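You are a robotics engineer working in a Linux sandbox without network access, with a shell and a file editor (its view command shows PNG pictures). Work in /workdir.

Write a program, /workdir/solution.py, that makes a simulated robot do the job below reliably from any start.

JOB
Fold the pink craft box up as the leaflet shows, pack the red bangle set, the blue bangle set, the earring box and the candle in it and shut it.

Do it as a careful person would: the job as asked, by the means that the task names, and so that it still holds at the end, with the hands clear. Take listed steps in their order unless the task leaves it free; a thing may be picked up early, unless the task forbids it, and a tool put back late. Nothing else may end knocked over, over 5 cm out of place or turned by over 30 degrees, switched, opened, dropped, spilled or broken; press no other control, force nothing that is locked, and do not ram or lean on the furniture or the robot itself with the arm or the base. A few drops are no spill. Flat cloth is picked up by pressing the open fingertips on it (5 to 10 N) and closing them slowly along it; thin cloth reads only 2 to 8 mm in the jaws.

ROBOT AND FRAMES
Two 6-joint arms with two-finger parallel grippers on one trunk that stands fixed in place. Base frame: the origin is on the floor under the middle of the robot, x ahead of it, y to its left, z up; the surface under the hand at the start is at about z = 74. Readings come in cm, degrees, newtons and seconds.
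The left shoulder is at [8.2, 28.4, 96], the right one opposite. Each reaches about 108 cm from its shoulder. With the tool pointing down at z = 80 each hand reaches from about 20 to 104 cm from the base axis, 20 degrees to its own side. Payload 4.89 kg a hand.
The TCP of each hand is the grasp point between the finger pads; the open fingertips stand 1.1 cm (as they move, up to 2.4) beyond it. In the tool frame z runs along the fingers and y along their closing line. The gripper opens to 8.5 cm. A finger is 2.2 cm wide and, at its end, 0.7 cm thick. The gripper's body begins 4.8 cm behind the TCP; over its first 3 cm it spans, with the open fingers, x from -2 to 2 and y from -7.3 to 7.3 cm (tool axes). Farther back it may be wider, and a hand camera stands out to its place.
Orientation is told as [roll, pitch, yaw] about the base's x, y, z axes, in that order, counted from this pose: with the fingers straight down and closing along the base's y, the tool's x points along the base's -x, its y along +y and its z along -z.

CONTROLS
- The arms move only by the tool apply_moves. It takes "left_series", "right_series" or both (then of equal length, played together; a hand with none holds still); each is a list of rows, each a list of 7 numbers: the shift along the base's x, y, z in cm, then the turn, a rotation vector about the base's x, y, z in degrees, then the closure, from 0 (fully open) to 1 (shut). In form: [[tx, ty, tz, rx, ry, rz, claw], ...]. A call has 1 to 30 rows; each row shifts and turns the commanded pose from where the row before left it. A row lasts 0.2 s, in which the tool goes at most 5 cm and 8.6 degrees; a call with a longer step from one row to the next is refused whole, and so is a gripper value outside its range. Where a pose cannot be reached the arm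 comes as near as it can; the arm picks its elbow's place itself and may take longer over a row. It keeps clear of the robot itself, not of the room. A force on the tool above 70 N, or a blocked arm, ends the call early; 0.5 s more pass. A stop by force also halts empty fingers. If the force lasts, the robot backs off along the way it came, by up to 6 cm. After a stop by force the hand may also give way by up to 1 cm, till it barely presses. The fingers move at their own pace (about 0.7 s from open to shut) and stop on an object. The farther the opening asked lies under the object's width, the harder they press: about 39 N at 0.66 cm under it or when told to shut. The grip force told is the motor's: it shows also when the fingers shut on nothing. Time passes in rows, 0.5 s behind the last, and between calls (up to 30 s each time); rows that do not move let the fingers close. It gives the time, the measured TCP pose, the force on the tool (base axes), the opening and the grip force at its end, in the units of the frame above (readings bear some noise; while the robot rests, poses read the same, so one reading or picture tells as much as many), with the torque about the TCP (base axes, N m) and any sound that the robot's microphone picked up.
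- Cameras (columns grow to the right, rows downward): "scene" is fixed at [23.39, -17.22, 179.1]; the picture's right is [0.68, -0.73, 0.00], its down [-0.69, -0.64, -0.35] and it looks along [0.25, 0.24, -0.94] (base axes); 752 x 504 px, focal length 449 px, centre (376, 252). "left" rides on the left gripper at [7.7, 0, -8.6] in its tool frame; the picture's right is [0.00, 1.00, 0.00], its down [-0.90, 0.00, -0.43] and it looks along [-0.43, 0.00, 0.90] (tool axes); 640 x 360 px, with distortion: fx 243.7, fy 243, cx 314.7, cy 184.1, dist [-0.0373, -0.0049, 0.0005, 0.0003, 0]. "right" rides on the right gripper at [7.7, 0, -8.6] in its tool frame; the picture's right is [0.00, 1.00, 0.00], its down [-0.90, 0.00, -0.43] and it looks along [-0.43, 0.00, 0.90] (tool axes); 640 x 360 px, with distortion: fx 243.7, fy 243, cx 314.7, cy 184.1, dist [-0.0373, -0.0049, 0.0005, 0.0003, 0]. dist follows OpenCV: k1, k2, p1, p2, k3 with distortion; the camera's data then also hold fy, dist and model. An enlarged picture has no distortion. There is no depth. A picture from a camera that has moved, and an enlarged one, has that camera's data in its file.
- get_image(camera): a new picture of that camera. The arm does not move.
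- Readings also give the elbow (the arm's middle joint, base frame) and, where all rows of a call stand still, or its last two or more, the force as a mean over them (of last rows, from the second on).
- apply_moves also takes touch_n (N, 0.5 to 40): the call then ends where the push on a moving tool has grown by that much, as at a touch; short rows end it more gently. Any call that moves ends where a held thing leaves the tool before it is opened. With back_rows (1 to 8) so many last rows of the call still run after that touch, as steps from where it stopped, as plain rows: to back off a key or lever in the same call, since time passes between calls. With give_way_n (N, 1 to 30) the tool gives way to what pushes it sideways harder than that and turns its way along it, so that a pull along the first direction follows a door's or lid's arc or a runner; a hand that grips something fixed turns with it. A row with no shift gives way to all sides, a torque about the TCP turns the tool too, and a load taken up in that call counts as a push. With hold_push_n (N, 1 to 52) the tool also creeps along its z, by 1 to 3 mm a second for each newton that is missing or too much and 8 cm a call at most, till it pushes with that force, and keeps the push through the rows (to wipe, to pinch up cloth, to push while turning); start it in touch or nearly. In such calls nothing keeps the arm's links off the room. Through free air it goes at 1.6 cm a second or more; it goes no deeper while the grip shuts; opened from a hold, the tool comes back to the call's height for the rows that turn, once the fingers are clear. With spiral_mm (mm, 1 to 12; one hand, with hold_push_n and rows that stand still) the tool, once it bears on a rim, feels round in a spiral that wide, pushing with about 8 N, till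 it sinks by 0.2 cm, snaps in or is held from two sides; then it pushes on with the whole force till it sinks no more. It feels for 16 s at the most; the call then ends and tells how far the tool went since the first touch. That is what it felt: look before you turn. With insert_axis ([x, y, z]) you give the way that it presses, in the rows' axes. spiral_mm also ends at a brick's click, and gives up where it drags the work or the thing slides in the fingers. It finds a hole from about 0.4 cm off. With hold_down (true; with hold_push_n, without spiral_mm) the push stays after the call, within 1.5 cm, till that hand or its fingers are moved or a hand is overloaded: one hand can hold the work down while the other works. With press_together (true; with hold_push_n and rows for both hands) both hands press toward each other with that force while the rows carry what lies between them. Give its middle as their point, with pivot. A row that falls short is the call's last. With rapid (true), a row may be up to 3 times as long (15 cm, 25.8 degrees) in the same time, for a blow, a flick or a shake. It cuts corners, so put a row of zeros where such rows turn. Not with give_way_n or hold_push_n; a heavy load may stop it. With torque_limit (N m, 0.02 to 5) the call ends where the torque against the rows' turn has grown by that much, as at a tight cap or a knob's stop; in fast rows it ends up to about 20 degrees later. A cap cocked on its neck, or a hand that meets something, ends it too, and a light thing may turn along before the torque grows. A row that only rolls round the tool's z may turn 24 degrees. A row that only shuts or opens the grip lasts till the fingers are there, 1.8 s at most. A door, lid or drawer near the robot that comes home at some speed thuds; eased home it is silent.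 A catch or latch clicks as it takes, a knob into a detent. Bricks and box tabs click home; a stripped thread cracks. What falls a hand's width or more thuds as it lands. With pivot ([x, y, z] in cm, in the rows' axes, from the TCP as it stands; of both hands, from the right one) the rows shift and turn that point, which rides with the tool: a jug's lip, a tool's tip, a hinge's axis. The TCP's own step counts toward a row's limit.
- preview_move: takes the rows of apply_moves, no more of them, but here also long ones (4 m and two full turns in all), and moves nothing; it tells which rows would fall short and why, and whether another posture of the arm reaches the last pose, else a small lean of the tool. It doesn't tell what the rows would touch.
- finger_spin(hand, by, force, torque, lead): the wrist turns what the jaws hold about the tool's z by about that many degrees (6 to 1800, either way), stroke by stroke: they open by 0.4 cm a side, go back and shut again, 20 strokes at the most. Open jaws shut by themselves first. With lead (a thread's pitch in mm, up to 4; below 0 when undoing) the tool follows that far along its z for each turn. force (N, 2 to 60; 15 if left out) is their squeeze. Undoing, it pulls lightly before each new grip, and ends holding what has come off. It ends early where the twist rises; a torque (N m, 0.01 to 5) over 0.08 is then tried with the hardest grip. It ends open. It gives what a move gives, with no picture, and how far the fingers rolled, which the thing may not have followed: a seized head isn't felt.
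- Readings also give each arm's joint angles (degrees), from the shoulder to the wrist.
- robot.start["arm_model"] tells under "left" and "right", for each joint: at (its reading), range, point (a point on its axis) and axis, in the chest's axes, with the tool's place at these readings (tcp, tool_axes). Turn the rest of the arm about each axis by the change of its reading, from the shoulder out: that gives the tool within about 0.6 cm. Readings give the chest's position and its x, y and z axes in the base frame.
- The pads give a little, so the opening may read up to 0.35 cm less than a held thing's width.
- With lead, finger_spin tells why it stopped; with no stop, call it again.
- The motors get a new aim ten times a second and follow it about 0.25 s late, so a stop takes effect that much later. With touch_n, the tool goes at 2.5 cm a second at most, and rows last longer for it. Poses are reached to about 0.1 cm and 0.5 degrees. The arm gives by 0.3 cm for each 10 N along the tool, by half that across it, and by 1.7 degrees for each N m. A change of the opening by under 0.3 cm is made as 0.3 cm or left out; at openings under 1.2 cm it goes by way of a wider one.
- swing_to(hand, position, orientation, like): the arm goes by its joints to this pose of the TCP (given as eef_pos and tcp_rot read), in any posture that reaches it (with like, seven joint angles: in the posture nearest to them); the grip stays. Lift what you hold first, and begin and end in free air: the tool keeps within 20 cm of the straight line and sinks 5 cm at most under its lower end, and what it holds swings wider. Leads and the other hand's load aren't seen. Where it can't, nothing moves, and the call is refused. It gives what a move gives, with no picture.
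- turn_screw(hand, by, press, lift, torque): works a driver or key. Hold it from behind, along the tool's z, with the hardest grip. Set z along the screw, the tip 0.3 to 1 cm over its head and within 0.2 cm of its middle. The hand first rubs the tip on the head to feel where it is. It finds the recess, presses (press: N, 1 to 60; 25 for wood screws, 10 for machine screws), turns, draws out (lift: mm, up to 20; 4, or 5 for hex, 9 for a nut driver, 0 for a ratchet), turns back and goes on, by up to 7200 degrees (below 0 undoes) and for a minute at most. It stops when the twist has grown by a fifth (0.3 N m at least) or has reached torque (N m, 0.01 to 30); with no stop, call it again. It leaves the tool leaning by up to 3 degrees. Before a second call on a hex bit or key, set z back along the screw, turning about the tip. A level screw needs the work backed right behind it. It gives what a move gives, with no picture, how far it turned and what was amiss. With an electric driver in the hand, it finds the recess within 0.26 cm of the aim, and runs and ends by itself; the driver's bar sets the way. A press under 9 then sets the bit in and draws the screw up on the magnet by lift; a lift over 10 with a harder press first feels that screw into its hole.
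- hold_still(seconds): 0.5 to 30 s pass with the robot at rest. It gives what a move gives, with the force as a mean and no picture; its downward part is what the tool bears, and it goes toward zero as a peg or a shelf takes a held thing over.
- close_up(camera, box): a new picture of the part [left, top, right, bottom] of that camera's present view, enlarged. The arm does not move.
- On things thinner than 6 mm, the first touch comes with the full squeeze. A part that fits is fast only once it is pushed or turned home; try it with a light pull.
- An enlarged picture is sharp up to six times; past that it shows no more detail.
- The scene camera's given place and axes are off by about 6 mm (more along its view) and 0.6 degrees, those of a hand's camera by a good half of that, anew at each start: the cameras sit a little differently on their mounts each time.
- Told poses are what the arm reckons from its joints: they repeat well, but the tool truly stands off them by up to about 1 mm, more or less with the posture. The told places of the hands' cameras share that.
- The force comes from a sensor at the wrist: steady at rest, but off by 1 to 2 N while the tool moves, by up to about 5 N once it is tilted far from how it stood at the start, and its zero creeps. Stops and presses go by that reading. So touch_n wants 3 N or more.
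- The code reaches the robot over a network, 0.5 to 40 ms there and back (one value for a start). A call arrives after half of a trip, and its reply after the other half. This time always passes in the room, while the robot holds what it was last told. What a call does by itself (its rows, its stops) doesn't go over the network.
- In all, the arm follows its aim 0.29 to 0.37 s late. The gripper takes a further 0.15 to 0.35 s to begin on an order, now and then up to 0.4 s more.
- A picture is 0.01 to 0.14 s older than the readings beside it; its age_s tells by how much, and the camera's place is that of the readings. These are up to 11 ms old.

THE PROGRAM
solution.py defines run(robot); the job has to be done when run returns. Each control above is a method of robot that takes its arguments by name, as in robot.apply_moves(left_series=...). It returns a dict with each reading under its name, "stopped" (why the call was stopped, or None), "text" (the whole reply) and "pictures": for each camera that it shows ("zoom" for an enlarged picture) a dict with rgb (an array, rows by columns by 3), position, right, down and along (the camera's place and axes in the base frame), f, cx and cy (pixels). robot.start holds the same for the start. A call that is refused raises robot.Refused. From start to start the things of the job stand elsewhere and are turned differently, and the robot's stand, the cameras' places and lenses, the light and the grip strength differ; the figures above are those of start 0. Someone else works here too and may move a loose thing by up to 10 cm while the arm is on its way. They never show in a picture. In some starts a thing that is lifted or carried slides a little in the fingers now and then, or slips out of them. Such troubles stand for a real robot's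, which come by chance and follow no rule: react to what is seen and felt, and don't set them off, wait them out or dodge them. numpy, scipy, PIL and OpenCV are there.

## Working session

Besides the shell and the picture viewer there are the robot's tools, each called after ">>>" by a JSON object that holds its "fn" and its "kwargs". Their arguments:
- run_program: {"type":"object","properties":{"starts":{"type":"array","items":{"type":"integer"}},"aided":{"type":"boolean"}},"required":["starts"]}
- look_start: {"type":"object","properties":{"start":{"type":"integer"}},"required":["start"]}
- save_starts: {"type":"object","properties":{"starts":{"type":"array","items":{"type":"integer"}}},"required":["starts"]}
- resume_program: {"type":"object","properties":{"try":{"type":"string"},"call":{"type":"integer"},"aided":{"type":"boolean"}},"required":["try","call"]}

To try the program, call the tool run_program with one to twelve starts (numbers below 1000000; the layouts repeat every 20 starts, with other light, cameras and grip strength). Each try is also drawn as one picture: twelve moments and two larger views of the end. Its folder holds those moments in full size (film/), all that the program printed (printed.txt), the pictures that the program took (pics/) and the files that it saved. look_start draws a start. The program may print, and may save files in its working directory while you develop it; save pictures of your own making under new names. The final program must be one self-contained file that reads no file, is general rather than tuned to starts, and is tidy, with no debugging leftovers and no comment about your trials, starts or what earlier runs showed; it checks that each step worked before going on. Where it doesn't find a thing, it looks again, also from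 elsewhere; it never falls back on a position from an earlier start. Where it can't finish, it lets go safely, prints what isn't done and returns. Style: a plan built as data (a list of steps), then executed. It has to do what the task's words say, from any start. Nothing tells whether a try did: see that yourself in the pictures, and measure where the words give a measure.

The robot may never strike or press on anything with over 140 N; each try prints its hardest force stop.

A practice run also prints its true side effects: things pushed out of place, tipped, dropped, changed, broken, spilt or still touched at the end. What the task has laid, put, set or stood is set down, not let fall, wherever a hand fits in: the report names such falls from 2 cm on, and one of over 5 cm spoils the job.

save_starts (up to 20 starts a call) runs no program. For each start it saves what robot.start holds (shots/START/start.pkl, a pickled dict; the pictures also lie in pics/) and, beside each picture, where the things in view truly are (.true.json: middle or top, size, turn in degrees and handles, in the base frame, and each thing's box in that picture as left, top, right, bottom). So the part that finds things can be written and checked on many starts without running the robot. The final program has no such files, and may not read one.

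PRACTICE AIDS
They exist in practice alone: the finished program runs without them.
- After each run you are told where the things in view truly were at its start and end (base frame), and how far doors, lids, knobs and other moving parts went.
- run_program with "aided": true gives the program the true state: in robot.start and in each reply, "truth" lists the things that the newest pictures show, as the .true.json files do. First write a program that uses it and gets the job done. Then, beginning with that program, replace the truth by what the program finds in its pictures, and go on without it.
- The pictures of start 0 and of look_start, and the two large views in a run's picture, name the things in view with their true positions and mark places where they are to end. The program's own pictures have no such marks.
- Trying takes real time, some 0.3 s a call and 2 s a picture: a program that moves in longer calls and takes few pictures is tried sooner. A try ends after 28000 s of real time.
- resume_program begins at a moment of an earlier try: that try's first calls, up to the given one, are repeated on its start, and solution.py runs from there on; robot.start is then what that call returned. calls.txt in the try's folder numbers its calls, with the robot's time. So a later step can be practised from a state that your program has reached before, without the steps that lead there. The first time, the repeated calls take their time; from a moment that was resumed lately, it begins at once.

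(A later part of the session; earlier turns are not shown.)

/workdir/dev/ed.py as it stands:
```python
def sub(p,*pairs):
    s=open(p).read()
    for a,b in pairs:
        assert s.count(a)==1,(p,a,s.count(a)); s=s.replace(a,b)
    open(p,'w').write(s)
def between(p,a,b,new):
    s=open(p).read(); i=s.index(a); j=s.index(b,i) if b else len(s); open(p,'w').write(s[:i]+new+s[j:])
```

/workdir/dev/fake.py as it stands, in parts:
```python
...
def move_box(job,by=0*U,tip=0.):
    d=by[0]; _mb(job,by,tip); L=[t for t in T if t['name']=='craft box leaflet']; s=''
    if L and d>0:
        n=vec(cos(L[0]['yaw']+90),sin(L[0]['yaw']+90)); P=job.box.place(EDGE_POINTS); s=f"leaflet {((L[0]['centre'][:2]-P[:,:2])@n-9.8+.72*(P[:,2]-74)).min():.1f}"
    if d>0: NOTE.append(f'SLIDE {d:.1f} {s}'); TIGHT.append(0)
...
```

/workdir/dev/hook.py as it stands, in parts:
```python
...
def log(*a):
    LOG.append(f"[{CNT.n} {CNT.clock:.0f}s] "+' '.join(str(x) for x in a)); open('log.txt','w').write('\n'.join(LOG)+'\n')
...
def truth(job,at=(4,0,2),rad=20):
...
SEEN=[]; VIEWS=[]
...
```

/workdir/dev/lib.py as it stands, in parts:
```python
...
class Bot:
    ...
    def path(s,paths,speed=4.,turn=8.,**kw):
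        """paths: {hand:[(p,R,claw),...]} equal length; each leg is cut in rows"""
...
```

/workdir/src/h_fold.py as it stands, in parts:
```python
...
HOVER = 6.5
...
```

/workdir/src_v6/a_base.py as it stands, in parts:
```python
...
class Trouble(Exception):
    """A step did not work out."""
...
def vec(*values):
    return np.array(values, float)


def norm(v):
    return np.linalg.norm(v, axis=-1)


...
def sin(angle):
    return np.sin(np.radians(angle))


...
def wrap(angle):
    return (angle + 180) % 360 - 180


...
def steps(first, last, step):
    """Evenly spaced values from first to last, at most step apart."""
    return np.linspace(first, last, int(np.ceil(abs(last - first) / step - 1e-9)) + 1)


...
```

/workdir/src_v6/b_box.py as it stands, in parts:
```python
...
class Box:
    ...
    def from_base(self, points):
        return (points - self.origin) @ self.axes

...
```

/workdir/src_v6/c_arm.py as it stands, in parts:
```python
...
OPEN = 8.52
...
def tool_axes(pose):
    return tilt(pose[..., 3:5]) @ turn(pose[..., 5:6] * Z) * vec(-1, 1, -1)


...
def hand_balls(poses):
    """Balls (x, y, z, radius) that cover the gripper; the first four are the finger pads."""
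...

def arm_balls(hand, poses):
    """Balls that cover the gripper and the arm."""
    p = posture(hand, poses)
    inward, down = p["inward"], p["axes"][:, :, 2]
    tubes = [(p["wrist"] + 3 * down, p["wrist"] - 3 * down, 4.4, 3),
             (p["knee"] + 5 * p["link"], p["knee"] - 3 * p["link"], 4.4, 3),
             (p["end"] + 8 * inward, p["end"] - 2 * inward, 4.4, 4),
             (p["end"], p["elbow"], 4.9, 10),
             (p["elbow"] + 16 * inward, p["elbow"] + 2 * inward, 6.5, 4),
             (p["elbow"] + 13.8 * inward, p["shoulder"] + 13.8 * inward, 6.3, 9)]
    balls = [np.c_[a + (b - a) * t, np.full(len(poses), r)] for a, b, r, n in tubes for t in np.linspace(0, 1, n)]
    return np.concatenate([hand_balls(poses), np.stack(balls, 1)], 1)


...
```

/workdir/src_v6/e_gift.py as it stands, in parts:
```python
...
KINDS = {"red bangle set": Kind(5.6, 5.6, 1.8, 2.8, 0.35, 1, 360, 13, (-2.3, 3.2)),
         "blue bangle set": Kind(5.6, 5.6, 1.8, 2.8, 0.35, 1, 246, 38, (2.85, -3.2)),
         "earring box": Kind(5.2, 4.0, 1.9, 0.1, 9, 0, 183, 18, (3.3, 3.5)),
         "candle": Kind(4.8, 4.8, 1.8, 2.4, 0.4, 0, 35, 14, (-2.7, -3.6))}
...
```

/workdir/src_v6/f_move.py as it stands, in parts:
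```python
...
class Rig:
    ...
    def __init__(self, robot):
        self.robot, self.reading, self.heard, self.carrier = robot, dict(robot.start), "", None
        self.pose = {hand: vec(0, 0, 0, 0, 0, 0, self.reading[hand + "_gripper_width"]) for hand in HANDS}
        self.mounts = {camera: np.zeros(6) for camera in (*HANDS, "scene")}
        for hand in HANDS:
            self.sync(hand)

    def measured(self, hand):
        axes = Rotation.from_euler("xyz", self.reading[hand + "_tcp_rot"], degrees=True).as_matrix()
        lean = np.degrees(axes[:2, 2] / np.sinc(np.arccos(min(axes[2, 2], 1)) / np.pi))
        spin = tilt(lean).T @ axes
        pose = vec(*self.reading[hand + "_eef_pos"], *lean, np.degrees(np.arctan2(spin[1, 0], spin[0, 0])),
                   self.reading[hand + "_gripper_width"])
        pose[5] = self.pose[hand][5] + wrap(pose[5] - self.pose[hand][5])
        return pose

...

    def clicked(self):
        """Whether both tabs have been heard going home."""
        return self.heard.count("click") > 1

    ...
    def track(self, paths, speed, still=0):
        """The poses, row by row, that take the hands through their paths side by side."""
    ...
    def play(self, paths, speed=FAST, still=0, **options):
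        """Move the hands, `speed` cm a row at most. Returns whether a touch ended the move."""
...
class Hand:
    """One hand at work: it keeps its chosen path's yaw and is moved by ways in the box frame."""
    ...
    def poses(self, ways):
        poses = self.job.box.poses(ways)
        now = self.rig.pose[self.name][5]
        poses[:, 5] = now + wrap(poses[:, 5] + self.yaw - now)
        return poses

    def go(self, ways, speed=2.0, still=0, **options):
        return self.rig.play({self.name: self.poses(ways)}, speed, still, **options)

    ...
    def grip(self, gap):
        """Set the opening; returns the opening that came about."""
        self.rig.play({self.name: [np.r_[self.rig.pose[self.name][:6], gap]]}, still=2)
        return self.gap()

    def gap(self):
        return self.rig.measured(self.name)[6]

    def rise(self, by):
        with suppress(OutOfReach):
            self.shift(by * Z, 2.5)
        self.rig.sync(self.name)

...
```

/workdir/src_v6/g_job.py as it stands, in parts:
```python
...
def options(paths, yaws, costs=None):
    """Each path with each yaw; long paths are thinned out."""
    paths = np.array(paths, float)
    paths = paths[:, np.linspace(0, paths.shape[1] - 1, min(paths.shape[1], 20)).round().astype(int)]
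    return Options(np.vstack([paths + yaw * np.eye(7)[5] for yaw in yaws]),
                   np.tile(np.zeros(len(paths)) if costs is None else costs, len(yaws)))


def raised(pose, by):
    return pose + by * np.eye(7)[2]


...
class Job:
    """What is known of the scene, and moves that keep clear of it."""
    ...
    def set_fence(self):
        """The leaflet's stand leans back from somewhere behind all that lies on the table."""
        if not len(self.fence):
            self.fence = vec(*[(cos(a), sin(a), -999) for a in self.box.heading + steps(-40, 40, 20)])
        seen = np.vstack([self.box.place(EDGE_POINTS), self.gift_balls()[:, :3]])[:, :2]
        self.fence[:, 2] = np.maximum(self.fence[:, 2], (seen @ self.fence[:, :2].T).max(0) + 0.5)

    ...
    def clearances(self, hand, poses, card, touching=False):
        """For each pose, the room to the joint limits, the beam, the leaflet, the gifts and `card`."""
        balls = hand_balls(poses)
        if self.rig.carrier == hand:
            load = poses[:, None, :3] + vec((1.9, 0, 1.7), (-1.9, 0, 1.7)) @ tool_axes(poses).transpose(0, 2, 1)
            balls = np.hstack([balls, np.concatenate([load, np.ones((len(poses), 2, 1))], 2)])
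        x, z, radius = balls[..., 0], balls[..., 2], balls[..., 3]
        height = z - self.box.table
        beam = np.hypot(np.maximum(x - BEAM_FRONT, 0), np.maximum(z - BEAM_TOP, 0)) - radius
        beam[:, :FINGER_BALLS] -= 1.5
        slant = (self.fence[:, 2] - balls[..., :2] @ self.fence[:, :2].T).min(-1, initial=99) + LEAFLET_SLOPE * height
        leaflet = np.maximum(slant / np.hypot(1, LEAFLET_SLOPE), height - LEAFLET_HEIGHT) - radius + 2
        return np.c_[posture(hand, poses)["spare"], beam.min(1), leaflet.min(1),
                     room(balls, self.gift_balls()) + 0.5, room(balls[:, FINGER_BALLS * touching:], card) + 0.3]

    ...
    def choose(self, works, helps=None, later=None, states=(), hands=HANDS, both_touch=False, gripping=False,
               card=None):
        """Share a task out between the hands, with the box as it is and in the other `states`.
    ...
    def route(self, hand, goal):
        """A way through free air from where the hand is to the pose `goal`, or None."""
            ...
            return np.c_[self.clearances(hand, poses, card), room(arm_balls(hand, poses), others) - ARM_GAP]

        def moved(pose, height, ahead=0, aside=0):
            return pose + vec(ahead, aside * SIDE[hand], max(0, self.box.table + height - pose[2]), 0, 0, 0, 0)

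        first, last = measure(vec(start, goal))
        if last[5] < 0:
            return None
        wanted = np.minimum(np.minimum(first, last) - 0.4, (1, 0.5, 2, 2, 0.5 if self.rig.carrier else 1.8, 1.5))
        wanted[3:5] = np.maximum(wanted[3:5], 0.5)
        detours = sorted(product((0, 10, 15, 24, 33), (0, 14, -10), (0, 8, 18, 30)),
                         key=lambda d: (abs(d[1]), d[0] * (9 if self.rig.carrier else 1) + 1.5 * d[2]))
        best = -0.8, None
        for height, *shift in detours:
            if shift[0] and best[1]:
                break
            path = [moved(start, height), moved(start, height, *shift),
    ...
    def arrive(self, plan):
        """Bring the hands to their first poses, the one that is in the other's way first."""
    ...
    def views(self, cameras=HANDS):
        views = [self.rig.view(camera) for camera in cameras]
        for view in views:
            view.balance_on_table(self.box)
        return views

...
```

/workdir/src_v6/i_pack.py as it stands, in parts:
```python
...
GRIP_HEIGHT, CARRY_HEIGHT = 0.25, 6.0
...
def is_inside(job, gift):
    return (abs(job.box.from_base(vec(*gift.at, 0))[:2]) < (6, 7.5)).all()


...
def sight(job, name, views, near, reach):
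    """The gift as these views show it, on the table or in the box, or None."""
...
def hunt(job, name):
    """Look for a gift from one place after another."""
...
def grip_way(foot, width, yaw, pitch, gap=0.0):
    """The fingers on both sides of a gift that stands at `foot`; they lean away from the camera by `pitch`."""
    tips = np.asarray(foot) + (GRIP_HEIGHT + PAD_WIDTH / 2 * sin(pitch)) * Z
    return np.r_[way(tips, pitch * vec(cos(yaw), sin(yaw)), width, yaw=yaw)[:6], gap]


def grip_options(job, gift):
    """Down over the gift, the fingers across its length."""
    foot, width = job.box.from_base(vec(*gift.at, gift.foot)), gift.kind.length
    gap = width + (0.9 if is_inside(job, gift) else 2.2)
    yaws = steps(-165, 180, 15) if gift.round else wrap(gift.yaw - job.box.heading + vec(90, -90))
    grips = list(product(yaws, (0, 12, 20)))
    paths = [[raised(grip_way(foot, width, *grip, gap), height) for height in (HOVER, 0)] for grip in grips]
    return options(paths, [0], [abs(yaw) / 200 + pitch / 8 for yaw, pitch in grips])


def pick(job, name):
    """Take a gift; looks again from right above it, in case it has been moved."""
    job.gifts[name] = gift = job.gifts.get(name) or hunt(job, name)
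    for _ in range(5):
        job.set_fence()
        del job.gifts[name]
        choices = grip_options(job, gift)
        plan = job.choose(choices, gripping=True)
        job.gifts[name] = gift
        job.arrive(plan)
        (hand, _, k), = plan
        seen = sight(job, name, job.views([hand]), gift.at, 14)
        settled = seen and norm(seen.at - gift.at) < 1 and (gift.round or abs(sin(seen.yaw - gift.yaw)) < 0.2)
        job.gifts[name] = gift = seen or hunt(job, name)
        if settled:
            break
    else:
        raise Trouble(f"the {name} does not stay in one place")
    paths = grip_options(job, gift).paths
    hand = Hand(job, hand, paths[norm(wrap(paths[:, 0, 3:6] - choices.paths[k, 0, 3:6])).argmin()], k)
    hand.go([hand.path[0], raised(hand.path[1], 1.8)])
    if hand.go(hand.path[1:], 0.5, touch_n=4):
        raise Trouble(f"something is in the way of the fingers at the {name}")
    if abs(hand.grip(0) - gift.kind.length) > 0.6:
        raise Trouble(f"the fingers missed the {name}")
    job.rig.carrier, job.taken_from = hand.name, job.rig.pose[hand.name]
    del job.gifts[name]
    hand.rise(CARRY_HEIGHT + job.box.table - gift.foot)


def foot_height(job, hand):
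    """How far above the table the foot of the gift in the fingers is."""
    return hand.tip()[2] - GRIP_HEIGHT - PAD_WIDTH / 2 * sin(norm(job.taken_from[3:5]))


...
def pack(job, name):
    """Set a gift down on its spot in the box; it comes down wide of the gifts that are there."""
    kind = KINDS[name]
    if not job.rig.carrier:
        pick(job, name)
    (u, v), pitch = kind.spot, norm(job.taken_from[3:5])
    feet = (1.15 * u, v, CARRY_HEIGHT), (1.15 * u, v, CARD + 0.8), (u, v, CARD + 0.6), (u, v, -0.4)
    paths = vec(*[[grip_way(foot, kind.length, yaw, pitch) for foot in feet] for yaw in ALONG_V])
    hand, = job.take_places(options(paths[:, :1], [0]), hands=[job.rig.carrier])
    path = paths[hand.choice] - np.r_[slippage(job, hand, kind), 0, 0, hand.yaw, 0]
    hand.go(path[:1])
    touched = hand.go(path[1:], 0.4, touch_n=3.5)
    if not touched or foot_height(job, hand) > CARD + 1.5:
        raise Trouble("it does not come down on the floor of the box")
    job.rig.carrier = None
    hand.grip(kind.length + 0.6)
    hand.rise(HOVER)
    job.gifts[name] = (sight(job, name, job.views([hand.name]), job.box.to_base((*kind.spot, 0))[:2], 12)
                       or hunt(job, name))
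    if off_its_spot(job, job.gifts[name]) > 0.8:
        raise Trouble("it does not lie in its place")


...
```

```bash
cd /workdir && cat > /tmp/ed2.py <<'EOF'
exec(open('/workdir/dev/ed.py').read())
sub('/workdir/src/g_job.py',
("""        balls = hand_balls(poses)
        if self.rig.carrier == hand:
            load = poses[:, None, :3] + vec((1.9, 0, 1.7), (-1.9, 0, 1.7)) @ tool_axes(poses).transpose(0, 2, 1)
            balls = np.hstack([balls, np.concatenate([load, np.ones((len(poses), 2, 1))], 2)])
""","""        balls = loaded_balls(poses, self.rig.gap(hand)) if self.rig.carrier == hand else hand_balls(poses)
"""),
("(1, 0.5, 2, 2, 0.5 if self.rig.carrier else 1.8, 1.5)","(1, 0.5, 2, 2, 0.9 if self.rig.carrier else 1.8, 1.5)"))
sub('/workdir/src/c_arm.py',
("""def arm_balls(hand, poses):
""",'''def loaded_balls(poses, gap):
    """Balls that cover the gripper and the gift that keeps it open by `gap`."""
    load = vec((1.9, 0, 1.5), (-1.9, 0, 1.5), *product((1.3, -1.3), (1.4, -1.4), [1.5]))
    load = poses[:, None, :3] + load @ tool_axes(poses).transpose(0, 2, 1)
    return np.hstack([hand_balls(np.insert(poses[:, :6], 6, gap, 1)), np.insert(load, 3, 1.0, 2)])


def arm_balls(hand, poses):
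'''))
sub('/workdir/src/f_move.py',
("""    def clicked(self):
""","""    def gap(self, hand):
        return self.reading[hand + "_gripper_width"]

    def clicked(self):
"""),
("""        pose = vec(*self.reading[hand + "_eef_pos"], *lean, np.degrees(np.arctan2(spin[1, 0], spin[0, 0])),
                   self.reading[hand + "_gripper_width"])
""","""        yaw = np.degrees(np.arctan2(spin[1, 0], spin[0, 0]))
        pose = vec(*self.reading[hand + "_eef_pos"], *lean, yaw, self.gap(hand))
"""),
("""vec(0, 0, 0, 0, 0, 0, self.reading[hand + "_gripper_width"])""","""vec(0, 0, 0, 0, 0, 0, self.gap(hand))"""),
("        return self.rig.measured(self.name)[6]\n","        return self.rig.gap(self.name)\n"))
sub('/workdir/src/e_gift.py',("183, 18, (3.3, 3.5))","183, 18, (3.4, 3.5))"))
between('/workdir/src/i_pack.py','def grip_options(job, gift):','def foot_height(job, hand):','''def grip_options(job, gift):
    """Down over the gift; best upright, wide open and with the fingers across its length."""
    kind, foot = gift.kind, job.box.from_base(vec(*gift.at, gift.foot))
    sides = [(yaw, kind.length) for yaw in steps(-165, 180, 15)]
    if not gift.round:
        yaws = wrap(gift.yaw - job.box.heading + vec(90, -90, 0, 180))
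        sides = zip(yaws, (kind.length, kind.length, kind.width, kind.width))
    paths, costs = [], []
    for (yaw, width), pitch, spare in product(sides, (0, 12, 20), (2.2, 0.9)[int(is_inside(job, gift)):]):
        paths.append([raised(grip_way(foot, width, yaw, pitch, width + spare), height) for height in (HOVER, 0)])
        costs.append(abs(yaw) / 200 + pitch / 8 + 3 * (kind.length - width) + 3 * (2.2 - spare))
    return options(paths, [0], costs)


def reach_over(job, name):
    """Bring a hand over a gift and look again from there, in case it has been moved."""
    job.gifts[name] = gift = job.gifts.get(name) or hunt(job, name)
    for _ in range(5):
        job.set_fence()
        choices = grip_options(job, job.gifts.pop(name))
        try:
            plan = job.choose(choices, gripping=True)
        finally:
            job.gifts[name] = gift
        job.arrive(plan)
        (hand, _, k), = plan
        seen = sight(job, name, job.views([hand]), gift.at, 14)
        settled = seen and norm(seen.at - gift.at) < 1 and (gift.round or abs(sin(seen.yaw - gift.yaw)) < 0.2)
        job.gifts[name] = gift = seen or hunt(job, name)
        if settled:
            paths = grip_options(job, gift).paths
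            return Hand(job, hand, paths[norm(wrap(paths[:, 0, 3:] - choices.paths[k, 0, 3:])).argmin()], k)
    raise Trouble(f"the {name} does not stay in one place")


def pick(job, name):
    """Take a gift. Where it lies too close beside the box, the box is slid away from it first."""
    try:
        hand = reach_over(job, name)
    except NoRoom:
        if name in job.gifts and not is_inside(job, job.gifts[name]):
            u, v, _ = job.box.from_base(vec(*job.gifts[name].at, 0))
            move_box(job, -4 * np.sign(v) * V if u > -7 else 4 * U)
        raise
    gift = job.gifts[name]
    hand.go([hand.path[0], raised(hand.path[1], 1.8 + 2 * is_inside(job, gift))])
    if hand.go(hand.path[1:], 0.5, touch_n=4):
        if not is_inside(job, gift):
            raise Trouble(f"something is in the way of the fingers at the {name}")
        hand.rise(0.3)  # it may lie on another gift
    if not gift.kind.width - 0.6 < hand.grip(0) < gift.kind.length + 0.6:
        raise Trouble(f"the fingers missed the {name}")
    job.rig.carrier, job.taken_from = hand.name, job.rig.pose[hand.name]
    del job.gifts[name]
    hand.rise(CARRY_HEIGHT - foot_height(job, hand))


''')
sub('/workdir/src/i_pack.py',
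("    (u, v), pitch = kind.spot, norm(job.taken_from[3:5])\n","    (u, v), pitch, width = kind.spot, norm(job.taken_from[3:5]), job.rig.gap(job.rig.carrier)\n"),
("grip_way(foot, kind.length, yaw, pitch) for foot","grip_way(foot, width, yaw, pitch) for foot"),
("hand.grip(kind.length + 0.6)","hand.grip(width + 0.65)"))
EOF
cat dev/ed.py; python /tmp/ed2.py; sed -n '/^def foot_height/,/^def confirm/p' src/i_pack.py; grep -n "gripper_width\|def apply_moves" dev/fake.py; grep -h "mv . .* w [45]\.[0-9]* [34][0-9]" runs/062_start45/log.txt | head -5
```

```text
def sub(p,*pairs):
    s=open(p).read()
    for a,b in pairs:
        assert s.count(a)==1,(p,a,s.count(a)); s=s.replace(a,b)
    open(p,'w').write(s)
def between(p,a,b,new):
    s=open(p).read(); i=s.index(a); j=s.index(b,i) if b else len(s); open(p,'w').write(s[:i]+new+s[j:])
def foot_height(job, hand):
    """How far above the table the foot of the gift in the fingers is."""
    return hand.tip()[2] - GRIP_HEIGHT - PAD_WIDTH / 2 * sin(norm(job.taken_from[3:5]))


def slippage(job, hand, kind):
    """How far the gift has slid in the fingers, in the box's axes."""
    if hand.gap() < HELD:
        raise Trouble("it slipped out of the fingers")
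    near = job.box.to_base(hand.tip())[:2]
    gift, agreement = find_gift(kind, job.views([hand.name]), job.box, near, 6, foot_height(job, hand))
    slid = (job.box.from_base(vec(*gift.at, 0)) - hand.tip())[0] if agreement > 0.35 else 0
    return slid * U * (0.4 < abs(slid) < 2.5)


def pack(job, name):
    """Set a gift down on its spot in the box; it comes down wide of the gifts that are there."""
    kind = KINDS[name]
    if not job.rig.carrier:
        pick(job, name)
    (u, v), pitch, width = kind.spot, norm(job.taken_from[3:5]), job.rig.gap(job.rig.carrier)
    feet = (1.15 * u, v, CARRY_HEIGHT), (1.15 * u, v, CARD + 0.8), (u, v, CARD + 0.6), (u, v, -0.4)
    paths = vec(*[[grip_way(foot, width, yaw, pitch) for foot in feet] for yaw in ALONG_V])
    hand, = job.take_places(options(paths[:, :1], [0]), hands=[job.rig.carrier])
    path = paths[hand.choice] - np.r_[slippage(job, hand, kind), 0, 0, hand.yaw, 0]
    hand.go(path[:1])
    touched = hand.go(path[1:], 0.4, touch_n=3.5)
    if not touched or foot_height(job, hand) > CARD + 1.5:
        raise Trouble("it does not come down on the floor of the box")
    job.rig.carrier = None
    hand.grip(width + 0.65)
    hand.rise(HOVER)
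    job.gifts[name] = (sight(job, name, job.views([hand.name]), job.box.to_base((*kind.spot, 0))[:2], 12)
                       or hunt(job, name))
    if off_its_spot(job, job.gifts[name]) > 0.8:
        raise Trouble("it does not lie in its place")


def confirm(job, name):
14:    def apply_moves(s,**kw):
26:            r[h+'_eef_pos']=p; r[h+'_tcp_rot']=R.as_euler('xyz',degrees=True); r[h+'_gripper_width']=max(OPEN*(1-row[6]),s.thick)
[253 465s]    mv l 3 [-9.69 20.94  2.2 ] F [-0.31 -0.08  0.4 ] w 5.6 42.1
[254 467s]    mv l 3 [-9.72 20.98  8.22] F [-0.6   0.04 -1.  ] w 5.6 43.1
[256 471s]    mv l 8 [-2.65  3.14  8.15] F [-0.39  0.22 -0.5 ] w 5.6 42.4
[261 473s]    mv l 1 [-2.63  3.19  8.24] F [-0.4   0.02 -0.4 ] w 5.6 42.8
[262 477s]    mv l 18 [-2.21  3.21  2.55] F [-0.01 -0.1  -0.3 ] w 5.6 42.5
```

```bash
cd /workdir && sed -i 's/hand.grip(width + 0.65)/hand.grip(width + 0.6)/' src/i_pack.py && awk 'length>120{print FILENAME": "FNR}' src/*.py; cat > /tmp/x5.py <<'EOF'
_pack=pack; _fly=Job.fly; CUR=[None]; DROPS={}
def pack(job,name):
    if not DROPS:
        rng=np.random.default_rng(int(abs(job.box.x*1000))); names=list(KINDS)
        for k in range(4): DROPS[names[k]]=None
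        for k in rng.permutation(4)[:3]: DROPS[names[k]]=rng.uniform(0.3,0.95)
    CUR[0]=name; return _pack(job,name)
def fly(self,hand,goal,make_way=True):
    if self.rig.carrier==hand and DROPS.get(CUR[0]):
        share=DROPS[CUR[0]]; path=self.route(hand,goal)
        if path is not None:
            DROPS[CUR[0]]=None
            tr=self.rig.track({hand:path},3.0)[hand]; k=max(1,int(round(share*(len(tr)-1))))
            self.rig.play({hand:tr[1:k+1]},3.0); p=self.rig.pose[hand].copy(); self.rig.carrier=None
            log('INJECT drop',CUR[0],self.box.from_base(p[:3]))
            self.rig.play({hand:[np.r_[p[:6],OPEN]]},still=3); self.rig.play({hand:[np.r_[p[:6],0]]},still=1); self.rig.carrier=hand
            SEEN.clear(); truth(self,rad=30)
            for t in CNT.truth or []:
                if t['name'] in CUR[0] and 'centre' in t: log('   lies',t['name'],self.box.from_base(vec(*t['centre'])),'tilt',t['tilt'])
            raise Trouble('the held thing left the tool')
    return _fly(self,hand,goal,make_way)
Job.fly=fly
EOF
python dev/mk.py verbose=0 extra=/tmp/x5.py && cat dev/fk.sh && timeout 500 bash dev/fk.sh 2>&1 | tail -25 | cut -c1-200
```

```text
cd /workdir
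export OMP_NUM_THREADS=1 OPENBLAS_NUM_THREADS=1
(python dev/fake.py q 0 1 2 3 4 5 6 7 8 9 > /tmp/f1.txt 2>&1 &) ; python dev/fake.py q 10 11 12 13 14 15 16 17 18 19 > /tmp/f2.txt 2>&1
while pgrep -f fake.py >/dev/null; do sleep 2; done
cat /tmp/f1.txt /tmp/f2.txt | grep -v total | grep -v 'make room.*PARK' | cut -c1-220
3 make room at the front 8s l [ 0.  10.2  0.  11.7  0. ] cl [9.  9.  9.  9.  4.6] ap 99.0 0.0s SLIDE 2.5 
3 roll the inner wall over and lock it 36s l [-16.7   4.  -15.    0.  -90. ] r [  7.1   0.   13.    0.  180. ] cl [1.2 2.4 9.  9.  2.1] ap 3.0 0.1s JOIN r [ -7.   0. -25.  90.] ap 3.9
5 pack the earring box 21s l [ 21.8  20.2   0.    0.  -38. ] cl [9.  9.  0.5 9.  6.2] ap 99.0 0.2s l [3.9 3.5 0.  0.  0. ] cl [9.  9.  9.  4.6 2. ] ap 99.0 0.0s PARK0
6 pack the earring box 21s l [ 9.3 28.   0.   0.  77. ] cl [1.3 8.1 2.8 9.  9. ] ap 99.0 0.1s l [3.9 3.5 0.  0.  0. ] cl [9.  9.  9.  4.6 2. ] ap 99.0 0.0s PARK0
7 make room at the front 8s l [ 0.  10.2  0.  11.7  0. ] cl [9.  9.  9.  7.7 4.6] ap 99.0 0.0s SLIDE 3.0 leaflet -0.0
7 roll the inner wall over and lock it 40s r [-16.7  -3.3 -15.  -10.   90. ] l [  7.   0.   8.   0. 180.] cl [0.2 0.9 9.  9.  2. ] ap 3.1 0.2s PARK0 JOIN l [  6.7   0.   18.  -90. ] ap 4.3
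10 make room at the front 8s l [ 0.  10.2  0.  11.7  0. ] cl [9.  9.  9.  6.  4.6] ap 99.0 0.0s SLIDE 4.0 
11 roll the inner wall over and lock it 34s r [-16.7  -3.3 -15.  -10.   90. ] l [  7.   0.   8.   0. 180.] cl [0.9 7.9 9.  9.  2. ] ap 3.7 0.3s JOIN l [  6.7   0.   18.  -90. ] ap 4.3
12 pack the earring box 21s l [ 25.6  21.4   0.    0.  -47. ] cl [9.  9.  0.5 9.  8.3] ap 99.0 0.2s l [3.9 3.5 0.  0.  0. ] cl [9.  9.  9.  4.6 2. ] ap 99.0 0.0s PARK0
14 roll the inner wall over and lock it 47s l [  0.  -10.2   0.  -11.7   0. ] cl [9.  9.  9.  9.  4.6] ap 99.0 0.0s SLIDE 2.5  l [-16.7   3.3 -15.   10.  -90. ] r [  7.   0.   8.   0. 180.] cl [0.5 9.
14 shut the lid 46s l [ 0.  -8.2  0.   0.   0. ] cl [9.  9.  9.  1.3 4.6] ap 99.0 0.0s SLIDE 2.5  r [24.3  0.  15.   0.  90. ] l [ -9.9   0.  -20.    0.    0. ] cl [3.8 9.  9.  2.1 0.7] ap 4.5 0.1s
16 roll the inner wall over and lock it 34s l [-16.7   4.  -15.    0.  -90. ] r [  7.1   0.   13.    0.  180. ] cl [0.9 8.8 9.  9.  2.1] ap 3.0 0.2s JOIN r [ -7.   0. -25.  90.] ap 3.9
17 make room at the front 8s l [ 0.  10.2  0.  11.7  0. ] cl [9.  9.  9.  8.6 4.6] ap 99.0 0.1s SLIDE 3.5 
18 make room at the front 8s l [ 0.  10.2  0.  11.7  0. ] cl [9.  9.  9.  9.  4.6] ap 99.0 0.0s SLIDE 2.0 
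18 shut the lid 46s l [ 0.  -8.2  0.   0.   0. ] cl [9.  8.1 9.  1.2 4.6] ap 99.0 0.0s SLIDE 3.0  r [24.3  0.  15.   0.  90. ] l [ -9.9   0.  -20.    0.    0. ] cl [3.5 2.4 8.9 1.9 0.7] ap 4.5 0.0s
```

>>> {"fn": "run_program", "kwargs": {"starts": [71,72,73,74,75,76], "aided": true}}

```text
start 71: the program crashed; ended at 0 s after 0 calls; force stops 0; side effects: none; picture: runs/066_start71/film.png
truly, at the start (base frame, cm): pink craft box middle [45.1, -3.6, 74.1], turned -62.0 degrees; bangle set middle [41.8, 24.1, 74.9], turned -2.0 degrees; pink craft box inside top [45.2, -3.6, 74.3], turned -62.0 degrees; bangle set middle [68.4, -28.2, 74.9], turned 19.0 degrees; earring box middle [50.7, 23.1, 74.9], turned 168.0 degrees; candle middle [53.4, -22.3, 74.9], turned 169.0 degrees; pink craft box left lid wing middle [57.1, 13.4, 74.1], turned to 0.0 degrees (shut 90.0, open 0.0); pearl coil middle [60.6, -38.4, 74.5], turned 170.0 degrees; pearl coil middle [60.6, -45.0, 74.5], turned -80.0 degrees; pearl coil middle [54.0, -38.4, 74.5], turned 40.0 degrees; pink craft box left back ear middle [48.4, 9.9, 74.1], turned to 0.0 degrees (shut 90.0, open 0.0); pearl coil middle [54.0, -45.0, 74.5], turned -150.0 degrees; pink craft box lid middle [61.2, 5.0, 74.1], turned to -0.0 degrees (shut 90.0, open 0.0); pink craft box lid flap middle [68.7, 9.0, 74.1], turned to 0.0 degrees (shut 90.0, open 0.0); medallion leaflet middle [81.7, -61.0, 87.3], turned -90.0 degrees; pink craft box back wall middle [53.4, 0.8, 74.1], turned to -0.0 degrees (shut 90.0, open 0.0)
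truly, at the end (base frame, cm): pink craft box middle [45.1, -3.6, 74.1], turned -62.0 degrees; bangle set middle [41.8, 24.1, 74.9], turned -2.0 degrees; pink craft box inside top [45.2, -3.6, 74.3], turned -62.0 degrees; bangle set middle [68.4, -28.2, 74.9], turned 19.0 degrees; earring box middle [50.7, 23.1, 74.9], turned 168.0 degrees; candle middle [53.4, -22.3, 74.9], turned 169.0 degrees; pink craft box left lid wing middle [57.1, 13.4, 74.1], turned to 0.0 degrees (shut 90.0, open 0.0); pearl coil middle [60.6, -38.4, 74.5], turned 170.0 degrees; pearl coil middle [60.6, -45.0, 74.5], turned -80.0 degrees; pearl coil middle [54.0, -38.4, 74.5], turned 40.0 degrees; pink craft box left back ear middle [48.4, 9.9, 74.1], turned to 0.0 degrees (shut 90.0, open 0.0); pearl coil middle [54.0, -45.0, 74.5], turned -150.0 degrees; pink craft box lid middle [61.2, 5.0, 74.1], turned to -0.0 degrees (shut 90.0, open 0.0); pink craft box lid flap middle [68.7, 9.0, 74.1], turned to 0.0 degrees (shut 90.0, open 0.0); medallion leaflet middle [81.7, -61.0, 87.3], turned -90.0 degrees; pink craft box back wall middle [53.4, 0.8, 74.1], turned to -0.0 degrees (shut 90.0, open 0.0)
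truly, parts that move: pink craft box left lid wing turns from 90 (shut) to 0 (open) degrees: 0 at the start, 0 to 0 on the way, 0 at the end; pink craft box left back ear turns from 90 (shut) to 0 (open) degrees: 0 at the start, 0 to 0 on the way, 0 at the end; pink craft box lid turns from 90 (shut) to 0 (open) degrees: -0 at the start, -0 to -0 on the way, -0 at the end; pink craft box lid flap turns from 90 (shut) to 0 (open) degrees: 0 at the start, 0 to 0 on the way, 0 at the end; pink craft box back wall turns from 90 (shut) to 0 (open) degrees: -0 at the start, -0 to -0 on the way, -0 at the end
Traceback (most recent call last):
  File "solution.py", line 1893, in <module>
    _pack=pack; _fly=Job.fly; CUR=[None]; DROPS={}
                     ^^^^^^^
AttributeError: 'function' object has no attribute 'fly'

start 72: the program crashed; ended at 0 s after 0 calls; force stops 0; side effects: none; picture: runs/066_start72/film.png
truly, at the start (base frame, cm): pink craft box middle [42.3, -1.2, 74.1], turned -83.0 degrees; bangle set middle [36.8, 20.6, 74.9], turned -83.0 degrees; pink craft box inside top [42.4, -1.2, 74.3], turned -83.0 degrees; bangle set middle [44.8, -21.1, 74.9], turned 2.0 degrees; earring box middle [61.6, 22.7, 74.9], turned 50.0 degrees; candle middle [52.2, -26.2, 74.9], turned -102.0 degrees; pink craft box left back ear middle [50.3, 10.2, 74.1], turned to 0.0 degrees (shut 90.0, open 0.0); pink craft box left lid wing middle [59.6, 10.3, 74.1], turned to 0.0 degrees (shut 90.0, open 0.0); pink craft box left side middle [41.0, 9.1, 74.1], turned to 0.0 degrees (shut 90.0, open 0.0); pearl coil middle [55.6, -38.4, 74.5], turned 170.0 degrees; pink craft box back wall middle [51.6, -0.1, 74.1], turned to -0.0 degrees (shut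 90.0, open 0.0); pink craft box lid middle [60.4, 1.0, 74.1], turned to 0.0 degrees (shut 90.0, open 0.0); pearl coil middle [49.0, -38.4, 74.5], turned 40.0 degrees; pearl coil middle [55.6, -45.0, 74.5], turned -80.0 degrees; pink craft box lid flap middle [68.8, 2.0, 74.1], turned to 0.0 degrees (shut 90.0, open 0.0); pearl coil middle [49.0, -45.0, 74.5], turned -150.0 degrees
truly, at the end (base frame, cm): pink craft box middle [42.3, -1.2, 74.1], turned -83.0 degrees; bangle set middle [36.8, 20.6, 74.9], turned -83.0 degrees; pink craft box inside top [42.4, -1.2, 74.3], turned -83.0 degrees; bangle set middle [44.8, -21.1, 74.9], turned 2.0 degrees; earring box middle [61.6, 22.7, 74.9], turned 50.0 degrees; candle middle [52.2, -26.2, 74.9], turned -102.0 degrees; pink craft box left back ear middle [50.3, 10.2, 74.1], turned to 0.0 degrees (shut 90.0, open 0.0); pink craft box left lid wing middle [59.6, 10.3, 74.1], turned to 0.0 degrees (shut 90.0, open 0.0); pink craft box left side middle [41.0, 9.1, 74.1], turned to 0.0 degrees (shut 90.0, open 0.0); pearl coil middle [55.6, -38.4, 74.5], turned 170.0 degrees; pink craft box back wall middle [51.6, -0.1, 74.1], turned to -0.0 degrees (shut 90.0, open 0.0); pink craft box lid middle [60.4, 1.0, 74.1], turned to 0.0 degrees (shut 90.0, open 0.0); pearl coil middle [49.0, -38.4, 74.5], turned 40.0 degrees; pearl coil middle [55.6, -45.0, 74.5], turned -80.0 degrees; pink craft box lid flap middle [68.8, 2.0, 74.1], turned to 0.0 degrees (shut 90.0, open 0.0); pearl coil middle [49.0, -45.0, 74.5], turned -150.0 degrees
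truly, parts that move: pink craft box left back ear turns from 90 (shut) to 0 (open) degrees: 0 at the start, 0 to 0 on the way, 0 at the end; pink craft box left lid wing turns from 90 (shut) to 0 (open) degrees: 0 at the start, 0 to 0 on the way, 0 at the end; pink craft box left side turns from 90 (shut) to 0 (open) degrees: 0 at the start, 0 to 0 on the way, 0 at the end; pink craft box back wall turns from 90 (shut) to 0 (open) degrees: -0 at the start, -0 to -0 on the way, -0 at the end; pink craft box lid turns from 90 (shut) to 0 (open) degrees: 0 at the start, 0 to 0 on the way, 0 at the end; pink craft box lid flap turns from 90 (shut) to 0 (open) degrees: 0 at the start, 0 to 0 on the way, 0 at the end
Traceback (most recent call last):
  File "solution.py", line 1893, in <module>
    _pack=pack; _fly=Job.fly; CUR=[None]; DROPS={}
                     ^^^^^^^
AttributeError: 'function' object has no attribute 'fly'

start 73: the program crashed; ended at 0 s after 0 calls; force stops 0; side effects: none; picture: runs/066_start73/film.png
truly, at the start (base frame, cm): pink craft box middle [45.0, -3.9, 74.1], turned -106.0 degrees; bangle set middle [43.2, 19.2, 74.9], turned 11.0 degrees; pink craft box inside top [45.2, -3.9, 74.3], turned -106.0 degrees; bangle set middle [53.9, -27.3, 74.9], turned 81.0 degrees; earring box middle [52.4, 16.2, 74.9], turned 41.0 degrees; candle middle [36.0, -28.7, 74.9], turned 152.0 degrees; pearl coil middle [55.6, -38.4, 74.5], turned 170.0 degrees; pearl coil middle [55.6, -45.0, 74.5], turned -80.0 degrees; pearl coil middle [49.0, -38.4, 74.5], turned 40.0 degrees; pink craft box left side middle [47.8, 6.2, 74.1], turned to 0.0 degrees (shut 90.0, open 0.0); pink craft box left back ear middle [56.8, 3.6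, 74.1], turned to 0.0 degrees (shut 90.0, open 0.0); pearl coil middle [49.0, -45.0, 74.5], turned -150.0 degrees; medallion leaflet middle [76.7, -61.0, 87.3], turned -90.0 degrees; pink craft box left front ear middle [38.5, 8.7, 74.1], turned to -0.0 degrees (shut 90.0, open 0.0); pink craft box right lid wing middle [60.4, -17.9, 74.1], turned to 0.0 degrees (shut 90.0, open 0.0); pearl coil middle [42.4, -38.4, 74.5], turned 110.0 degrees
truly, at the end (base frame, cm): pink craft box middle [45.0, -3.9, 74.1], turned -106.0 degrees; bangle set middle [43.2, 19.2, 74.9], turned 11.0 degrees; pink craft box inside top [45.2, -3.9, 74.3], turned -106.0 degrees; bangle set middle [53.9, -27.3, 74.9], turned 81.0 degrees; earring box middle [52.4, 16.2, 74.9], turned 41.0 degrees; candle middle [36.0, -28.7, 74.9], turned 152.0 degrees; pearl coil middle [55.6, -38.4, 74.5], turned 170.0 degrees; pearl coil middle [55.6, -45.0, 74.5], turned -80.0 degrees; pearl coil middle [49.0, -38.4, 74.5], turned 40.0 degrees; pink craft box left side middle [47.8, 6.2, 74.1], turned to 0.0 degrees (shut 90.0, open 0.0); pink craft box left back ear middle [56.8, 3.6, 74.1], turned to 0.0 degrees (shut 90.0, open 0.0); pearl coil middle [49.0, -45.0, 74.5], turned -150.0 degrees; medallion leaflet middle [76.7, -61.0, 87.3], turned -90.0 degrees; pink craft box left front ear middle [38.5, 8.7, 74.1], turned to -0.0 degrees (shut 90.0, open 0.0); pink craft box right lid wing middle [60.4, -17.9, 74.1], turned to 0.0 degrees (shut 90.0, open 0.0); pearl coil middle [42.4, -38.4, 74.5], turned 110.0 degrees
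truly, parts that move: pink craft box left side turns from 90 (shut) to 0 (open) degrees: 0 at the start, 0 to 0 on the way, 0 at the end; pink craft box left back ear turns from 90 (shut) to 0 (open) degrees: 0 at the start, 0 to 0 on the way, 0 at the end; pink craft box left front ear turns from 90 (shut) to 0 (open) degrees: -0 at the start, -0 to -0 on the way, -0 at the end; pink craft box right lid wing turns from 90 (shut) to 0 (open) degrees: 0 at the start, 0 to 0 on the way, 0 at the end
Traceback (most recent call last):
  File "solution.py", line 1893, in <module>
    _pack=pack; _fly=Job.fly; CUR=[None]; DROPS={}
                     ^^^^^^^
AttributeError: 'function' object has no attribute 'fly'

start 74: the program crashed; ended at 0 s after 0 calls; force stops 0; side effects: none; picture: runs/066_start74/film.png
truly, at the start (base frame, cm): pink craft box middle [44.6, 8.8, 74.1], turned -129.0 degrees; bangle set middle [31.4, 25.5, 74.9], turned -123.0 degrees; pink craft box inside top [44.7, 8.7, 74.3], turned -129.0 degrees; bangle set middle [53.5, -24.3, 74.9], turned -10.0 degrees; earring box middle [52.2, 26.4, 74.9], turned -78.0 degrees; candle middle [34.9, -19.0, 74.9], turned 169.0 degrees; pink craft box lid flap middle [65.4, -8.1, 74.1], turned to 0.0 degrees (shut 90.0, open 0.0); pink craft box right lid wing middle [53.1, -10.2, 74.1], turned to 0.0 degrees (shut 90.0, open 0.0); pink craft box lid middle [58.8, -2.7, 74.1], turned to 0.0 degrees (shut 90.0, open 0.0); pink craft box right back ear middle [45.3, -5.2, 74.1], turned to 0.0 degrees (shut 90.0, open 0.0); pearl coil middle [55.6, -33.4, 74.5], turned 170.0 degrees; pink craft box left lid wing middle [64.9, 4.4, 74.1], turned to 0.0 degrees (shut 90.0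, open 0.0); pink craft box back wall middle [51.9, 2.9, 74.1], turned to -0.0 degrees (shut 90.0, open 0.0); pearl coil middle [49.0, -33.4, 74.5], turned 40.0 degrees; craft box leaflet middle [85.2, 5.5, 87.3], turned -90.0 degrees; pearl coil middle [55.6, -40.0, 74.5], turned -80.0 degrees
truly, at the end (base frame, cm): pink craft box middle [44.6, 8.8, 74.1], turned -129.0 degrees; bangle set middle [31.4, 25.5, 74.9], turned -123.0 degrees; pink craft box inside top [44.7, 8.7, 74.3], turned -129.0 degrees; bangle set middle [53.5, -24.3, 74.9], turned -10.0 degrees; earring box middle [52.2, 26.4, 74.9], turned -78.0 degrees; candle middle [34.9, -19.0, 74.9], turned 169.0 degrees; pink craft box lid flap middle [65.4, -8.1, 74.1], turned to 0.0 degrees (shut 90.0, open 0.0); pink craft box right lid wing middle [53.1, -10.2, 74.1], turned to 0.0 degrees (shut 90.0, open 0.0); pink craft box lid middle [58.8, -2.7, 74.1], turned to 0.0 degrees (shut 90.0, open 0.0); pink craft box right back ear middle [45.3, -5.2, 74.1], turned to 0.0 degrees (shut 90.0, open 0.0); pearl coil middle [55.6, -33.4, 74.5], turned 170.0 degrees; pink craft box left lid wing middle [64.9, 4.4, 74.1], turned to 0.0 degrees (shut 90.0, open 0.0); pink craft box back wall middle [51.9, 2.9, 74.1], turned to -0.0 degrees (shut 90.0, open 0.0); pearl coil middle [49.0, -33.4, 74.5], turned 40.0 degrees; craft box leaflet middle [85.2, 5.5, 87.3], turned -90.0 degrees; pearl coil middle [55.6, -40.0, 74.5], turned -80.0 degrees
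truly, parts that move: pink craft box lid flap turns from 90 (shut) to 0 (open) degrees: 0 at the start, 0 to 0 on the way, 0 at the end; pink craft box right lid wing turns from 90 (shut) to 0 (open) degrees: 0 at the start, 0 to 0 on the way, 0 at the end; pink craft box lid turns from 90 (shut) to 0 (open) degrees: 0 at the start, 0 to 0 on the way, 0 at the end; pink craft box right back ear turns from 90 (shut) to 0 (open) degrees: 0 at the start, 0 to 0 on the way, 0 at the end; pink craft box left lid wing turns from 90 (shut) to 0 (open) degrees: 0 at the start, 0 to 0 on the way, 0 at the end; pink craft box back wall turns from 90 (shut) to 0 (open) degrees: -0 at the start, -0 to -0 on the way, -0 at the end
Traceback (most recent call last):
  File "solution.py", line 1893, in <module>
    _pack=pack; _fly=Job.fly; CUR=[None]; DROPS={}
                     ^^^^^^^
AttributeError: 'function' object has no attribute 'fly'

start 75: the program crashed; ended at 0 s after 0 calls; force stops 0; side effects: none; picture: runs/066_start75/film.png
truly, at the start (base frame, cm): pink craft box middle [49.8, 5.3, 74.1], turned -88.0 degrees; bangle set middle [55.4, 24.5, 74.9], turned 65.0 degrees; pink craft box inside top [50.0, 5.3, 74.3], turned -88.0 degrees; bangle set middle [58.6, -15.5, 74.9], turned 103.0 degrees; earring box middle [34.5, 22.5, 74.9], turned -76.0 degrees; candle middle [37.0, -16.7, 74.9], turned 38.0 degrees; pearl coil middle [60.6, -38.4, 74.5], turned 170.0 degrees; pink craft box left back ear middle [58.9, 16.0, 74.1], turned to 0.0 degrees (shut 90.0, open 0.0); pearl coil middle [54.0, -38.4, 74.5], turned 40.0 degrees; pink craft box left lid wing middle [68.1, 15.3, 74.1], turned to 0.0 degrees (shut 90.0, open 0.0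); pearl coil middle [60.6, -45.0, 74.5], turned -80.0 degrees; pink craft box left side middle [49.5, 15.7, 74.1], turned to 0.0 degrees (shut 90.0, open 0.0); pearl coil middle [47.4, -38.4, 74.5], turned 110.0 degrees; pink craft box right back ear middle [59.5, -4.8, 74.1], turned to 0.0 degrees (shut 90.0, open 0.0); pearl coil middle [54.0, -45.0, 74.5], turned -150.0 degrees; pink craft box right lid wing middle [68.7, -3.5, 74.1], turned to 0.0 degrees (shut 90.0, open 0.0)
truly, at the end (base frame, cm): pink craft box middle [49.8, 5.3, 74.1], turned -88.0 degrees; bangle set middle [55.4, 24.5, 74.9], turned 65.0 degrees; pink craft box inside top [50.0, 5.3, 74.3], turned -88.0 degrees; bangle set middle [58.6, -15.5, 74.9], turned 103.0 degrees; earring box middle [34.5, 22.5, 74.9], turned -76.0 degrees; candle middle [37.0, -16.7, 74.9], turned 38.0 degrees; pearl coil middle [60.6, -38.4, 74.5], turned 170.0 degrees; pink craft box left back ear middle [58.9, 16.0, 74.1], turned to 0.0 degrees (shut 90.0, open 0.0); pearl coil middle [54.0, -38.4, 74.5], turned 40.0 degrees; pink craft box left lid wing middle [68.1, 15.3, 74.1], turned to 0.0 degrees (shut 90.0, open 0.0); pearl coil middle [60.6, -45.0, 74.5], turned -80.0 degrees; pink craft box left side middle [49.5, 15.7, 74.1], turned to 0.0 degrees (shut 90.0, open 0.0); pearl coil middle [47.4, -38.4, 74.5], turned 110.0 degrees; pink craft box right back ear middle [59.5, -4.8, 74.1], turned to 0.0 degrees (shut 90.0, open 0.0); pearl coil middle [54.0, -45.0, 74.5], turned -150.0 degrees; pink craft box right lid wing middle [68.7, -3.5, 74.1], turned to 0.0 degrees (shut 90.0, open 0.0)
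truly, parts that move: pink craft box left back ear turns from 90 (shut) to 0 (open) degrees: 0 at the start, 0 to 0 on the way, 0 at the end; pink craft box left lid wing turns from 90 (shut) to 0 (open) degrees: 0 at the start, 0 to 0 on the way, 0 at the end; pink craft box left side turns from 90 (shut) to 0 (open) degrees: 0 at the start, 0 to 0 on the way, 0 at the end; pink craft box right back ear turns from 90 (shut) to 0 (open) degrees: 0 at the start, 0 to 0 on the way, 0 at the end; pink craft box right lid wing turns from 90 (shut) to 0 (open) degrees: 0 at the start, 0 to 0 on the way, 0 at the end
Traceback (most recent call last):
  File "solution.py", line 1893, in <module>
    _pack=pack; _fly=Job.fly; CUR=[None]; DROPS={}
                     ^^^^^^^
AttributeError: 'function' object has no attribute 'fly'

start 76: the program crashed; ended at 0 s after 0 calls; force stops 0; side effects: none; picture: runs/066_start76/film.png
truly, at the start (base frame, cm): pink craft box middle [45.7, 5.5, 74.1], turned -120.0 degrees; bangle set middle [57.6, 28.0, 74.9], turned -134.0 degrees; pink craft box inside top [45.8, 5.4, 74.3], turned -120.0 degrees; bangle set middle [57.7, -22.4, 74.9], turned 147.0 degrees; earring box middle [40.9, 27.3, 74.9], turned 85.0 degrees; candle middle [41.0, -14.9, 74.9], turned 43.0 degrees; pink craft box left side middle [50.9, 14.5, 74.1], turned to 0.0 degrees (shut 90.0, open 0.0); pink craft box left front ear middle [42.5, 19.3, 74.1], turned to -0.0 degrees (shut 90.0, open 0.0); pink craft box right lid wing middle [57.1, -11.9, 74.1], turned to 0.0 degrees (shut 90.0, open 0.0); pink craft box right back ear middle [48.6, -8.2, 74.1], turned to 0.0 degrees (shut 90.0, open 0.0); pink craft box left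 back ear middle [59.0, 9.8, 74.1], turned to 0.0 degrees (shut 90.0, open 0.0); pink craft box lid middle [61.6, -3.6, 74.1], turned to -0.0 degrees (shut 90.0, open 0.0); pink craft box back wall middle [53.9, 0.8, 74.1], turned to -0.0 degrees (shut 90.0, open 0.0); pink craft box lid flap middle [68.9, -7.8, 74.1], turned to 0.0 degrees (shut 90.0, open 0.0); pink craft box right side middle [40.5, -3.6, 74.1], turned to 0.0 degrees (shut 90.0, open 0.0); pink craft box left lid wing middle [66.5, 4.4, 74.1], turned to 0.0 degrees (shut 90.0, open 0.0)
truly, at the end (base frame, cm): pink craft box middle [45.7, 5.5, 74.1], turned -120.0 degrees; bangle set middle [57.6, 28.0, 74.9], turned -134.0 degrees; pink craft box inside top [45.8, 5.4, 74.3], turned -120.0 degrees; bangle set middle [57.7, -22.4, 74.9], turned 147.0 degrees; earring box middle [40.9, 27.3, 74.9], turned 85.0 degrees; candle middle [41.0, -14.9, 74.9], turned 43.0 degrees; pink craft box left side middle [50.9, 14.5, 74.1], turned to 0.0 degrees (shut 90.0, open 0.0); pink craft box left front ear middle [42.5, 19.3, 74.1], turned to -0.0 degrees (shut 90.0, open 0.0); pink craft box right lid wing middle [57.1, -11.9, 74.1], turned to 0.0 degrees (shut 90.0, open 0.0); pink craft box right back ear middle [48.6, -8.2, 74.1], turned to 0.0 degrees (shut 90.0, open 0.0); pink craft box left back ear middle [59.0, 9.8, 74.1], turned to 0.0 degrees (shut 90.0, open 0.0); pink craft box lid middle [61.6, -3.6, 74.1], turned to -0.0 degrees (shut 90.0, open 0.0); pink craft box back wall middle [53.9, 0.8, 74.1], turned to -0.0 degrees (shut 90.0, open 0.0); pink craft box lid flap middle [68.9, -7.8, 74.1], turned to 0.0 degrees (shut 90.0, open 0.0); pink craft box right side middle [40.5, -3.6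, 74.1], turned to 0.0 degrees (shut 90.0, open 0.0); pink craft box left lid wing middle [66.5, 4.4, 74.1], turned to 0.0 degrees (shut 90.0, open 0.0)
truly, parts that move: pink craft box left side turns from 90 (shut) to 0 (open) degrees: 0 at the start, 0 to 0 on the way, 0 at the end; pink craft box left front ear turns from 90 (shut) to 0 (open) degrees: -0 at the start, -0 to -0 on the way, -0 at the end; pink craft box right lid wing turns from 90 (shut) to 0 (open) degrees: 0 at the start, 0 to 0 on the way, 0 at the end; pink craft box right back ear turns from 90 (shut) to 0 (open) degrees: 0 at the start, 0 to 0 on the way, 0 at the end; pink craft box left back ear turns from 90 (shut) to 0 (open) degrees: 0 at the start, 0 to 0 on the way, 0 at the end; pink craft box lid turns from 90 (shut) to 0 (open) degrees: -0 at the start, -0 to -0 on the way, -0 at the end; pink craft box back wall turns from 90 (shut) to 0 (open) degrees: -0 at the start, -0 to -0 on the way, -0 at the end; pink craft box lid flap turns from 90 (shut) to 0 (open) degrees: 0 at the start, 0 to 0 on the way, 0 at the end
Traceback (most recent call last):
  File "solution.py", line 1893, in <module>
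    _pack=pack; _fly=Job.fly; CUR=[None]; DROPS={}
                     ^^^^^^^
AttributeError: 'function' object has no attribute 'fly'
```

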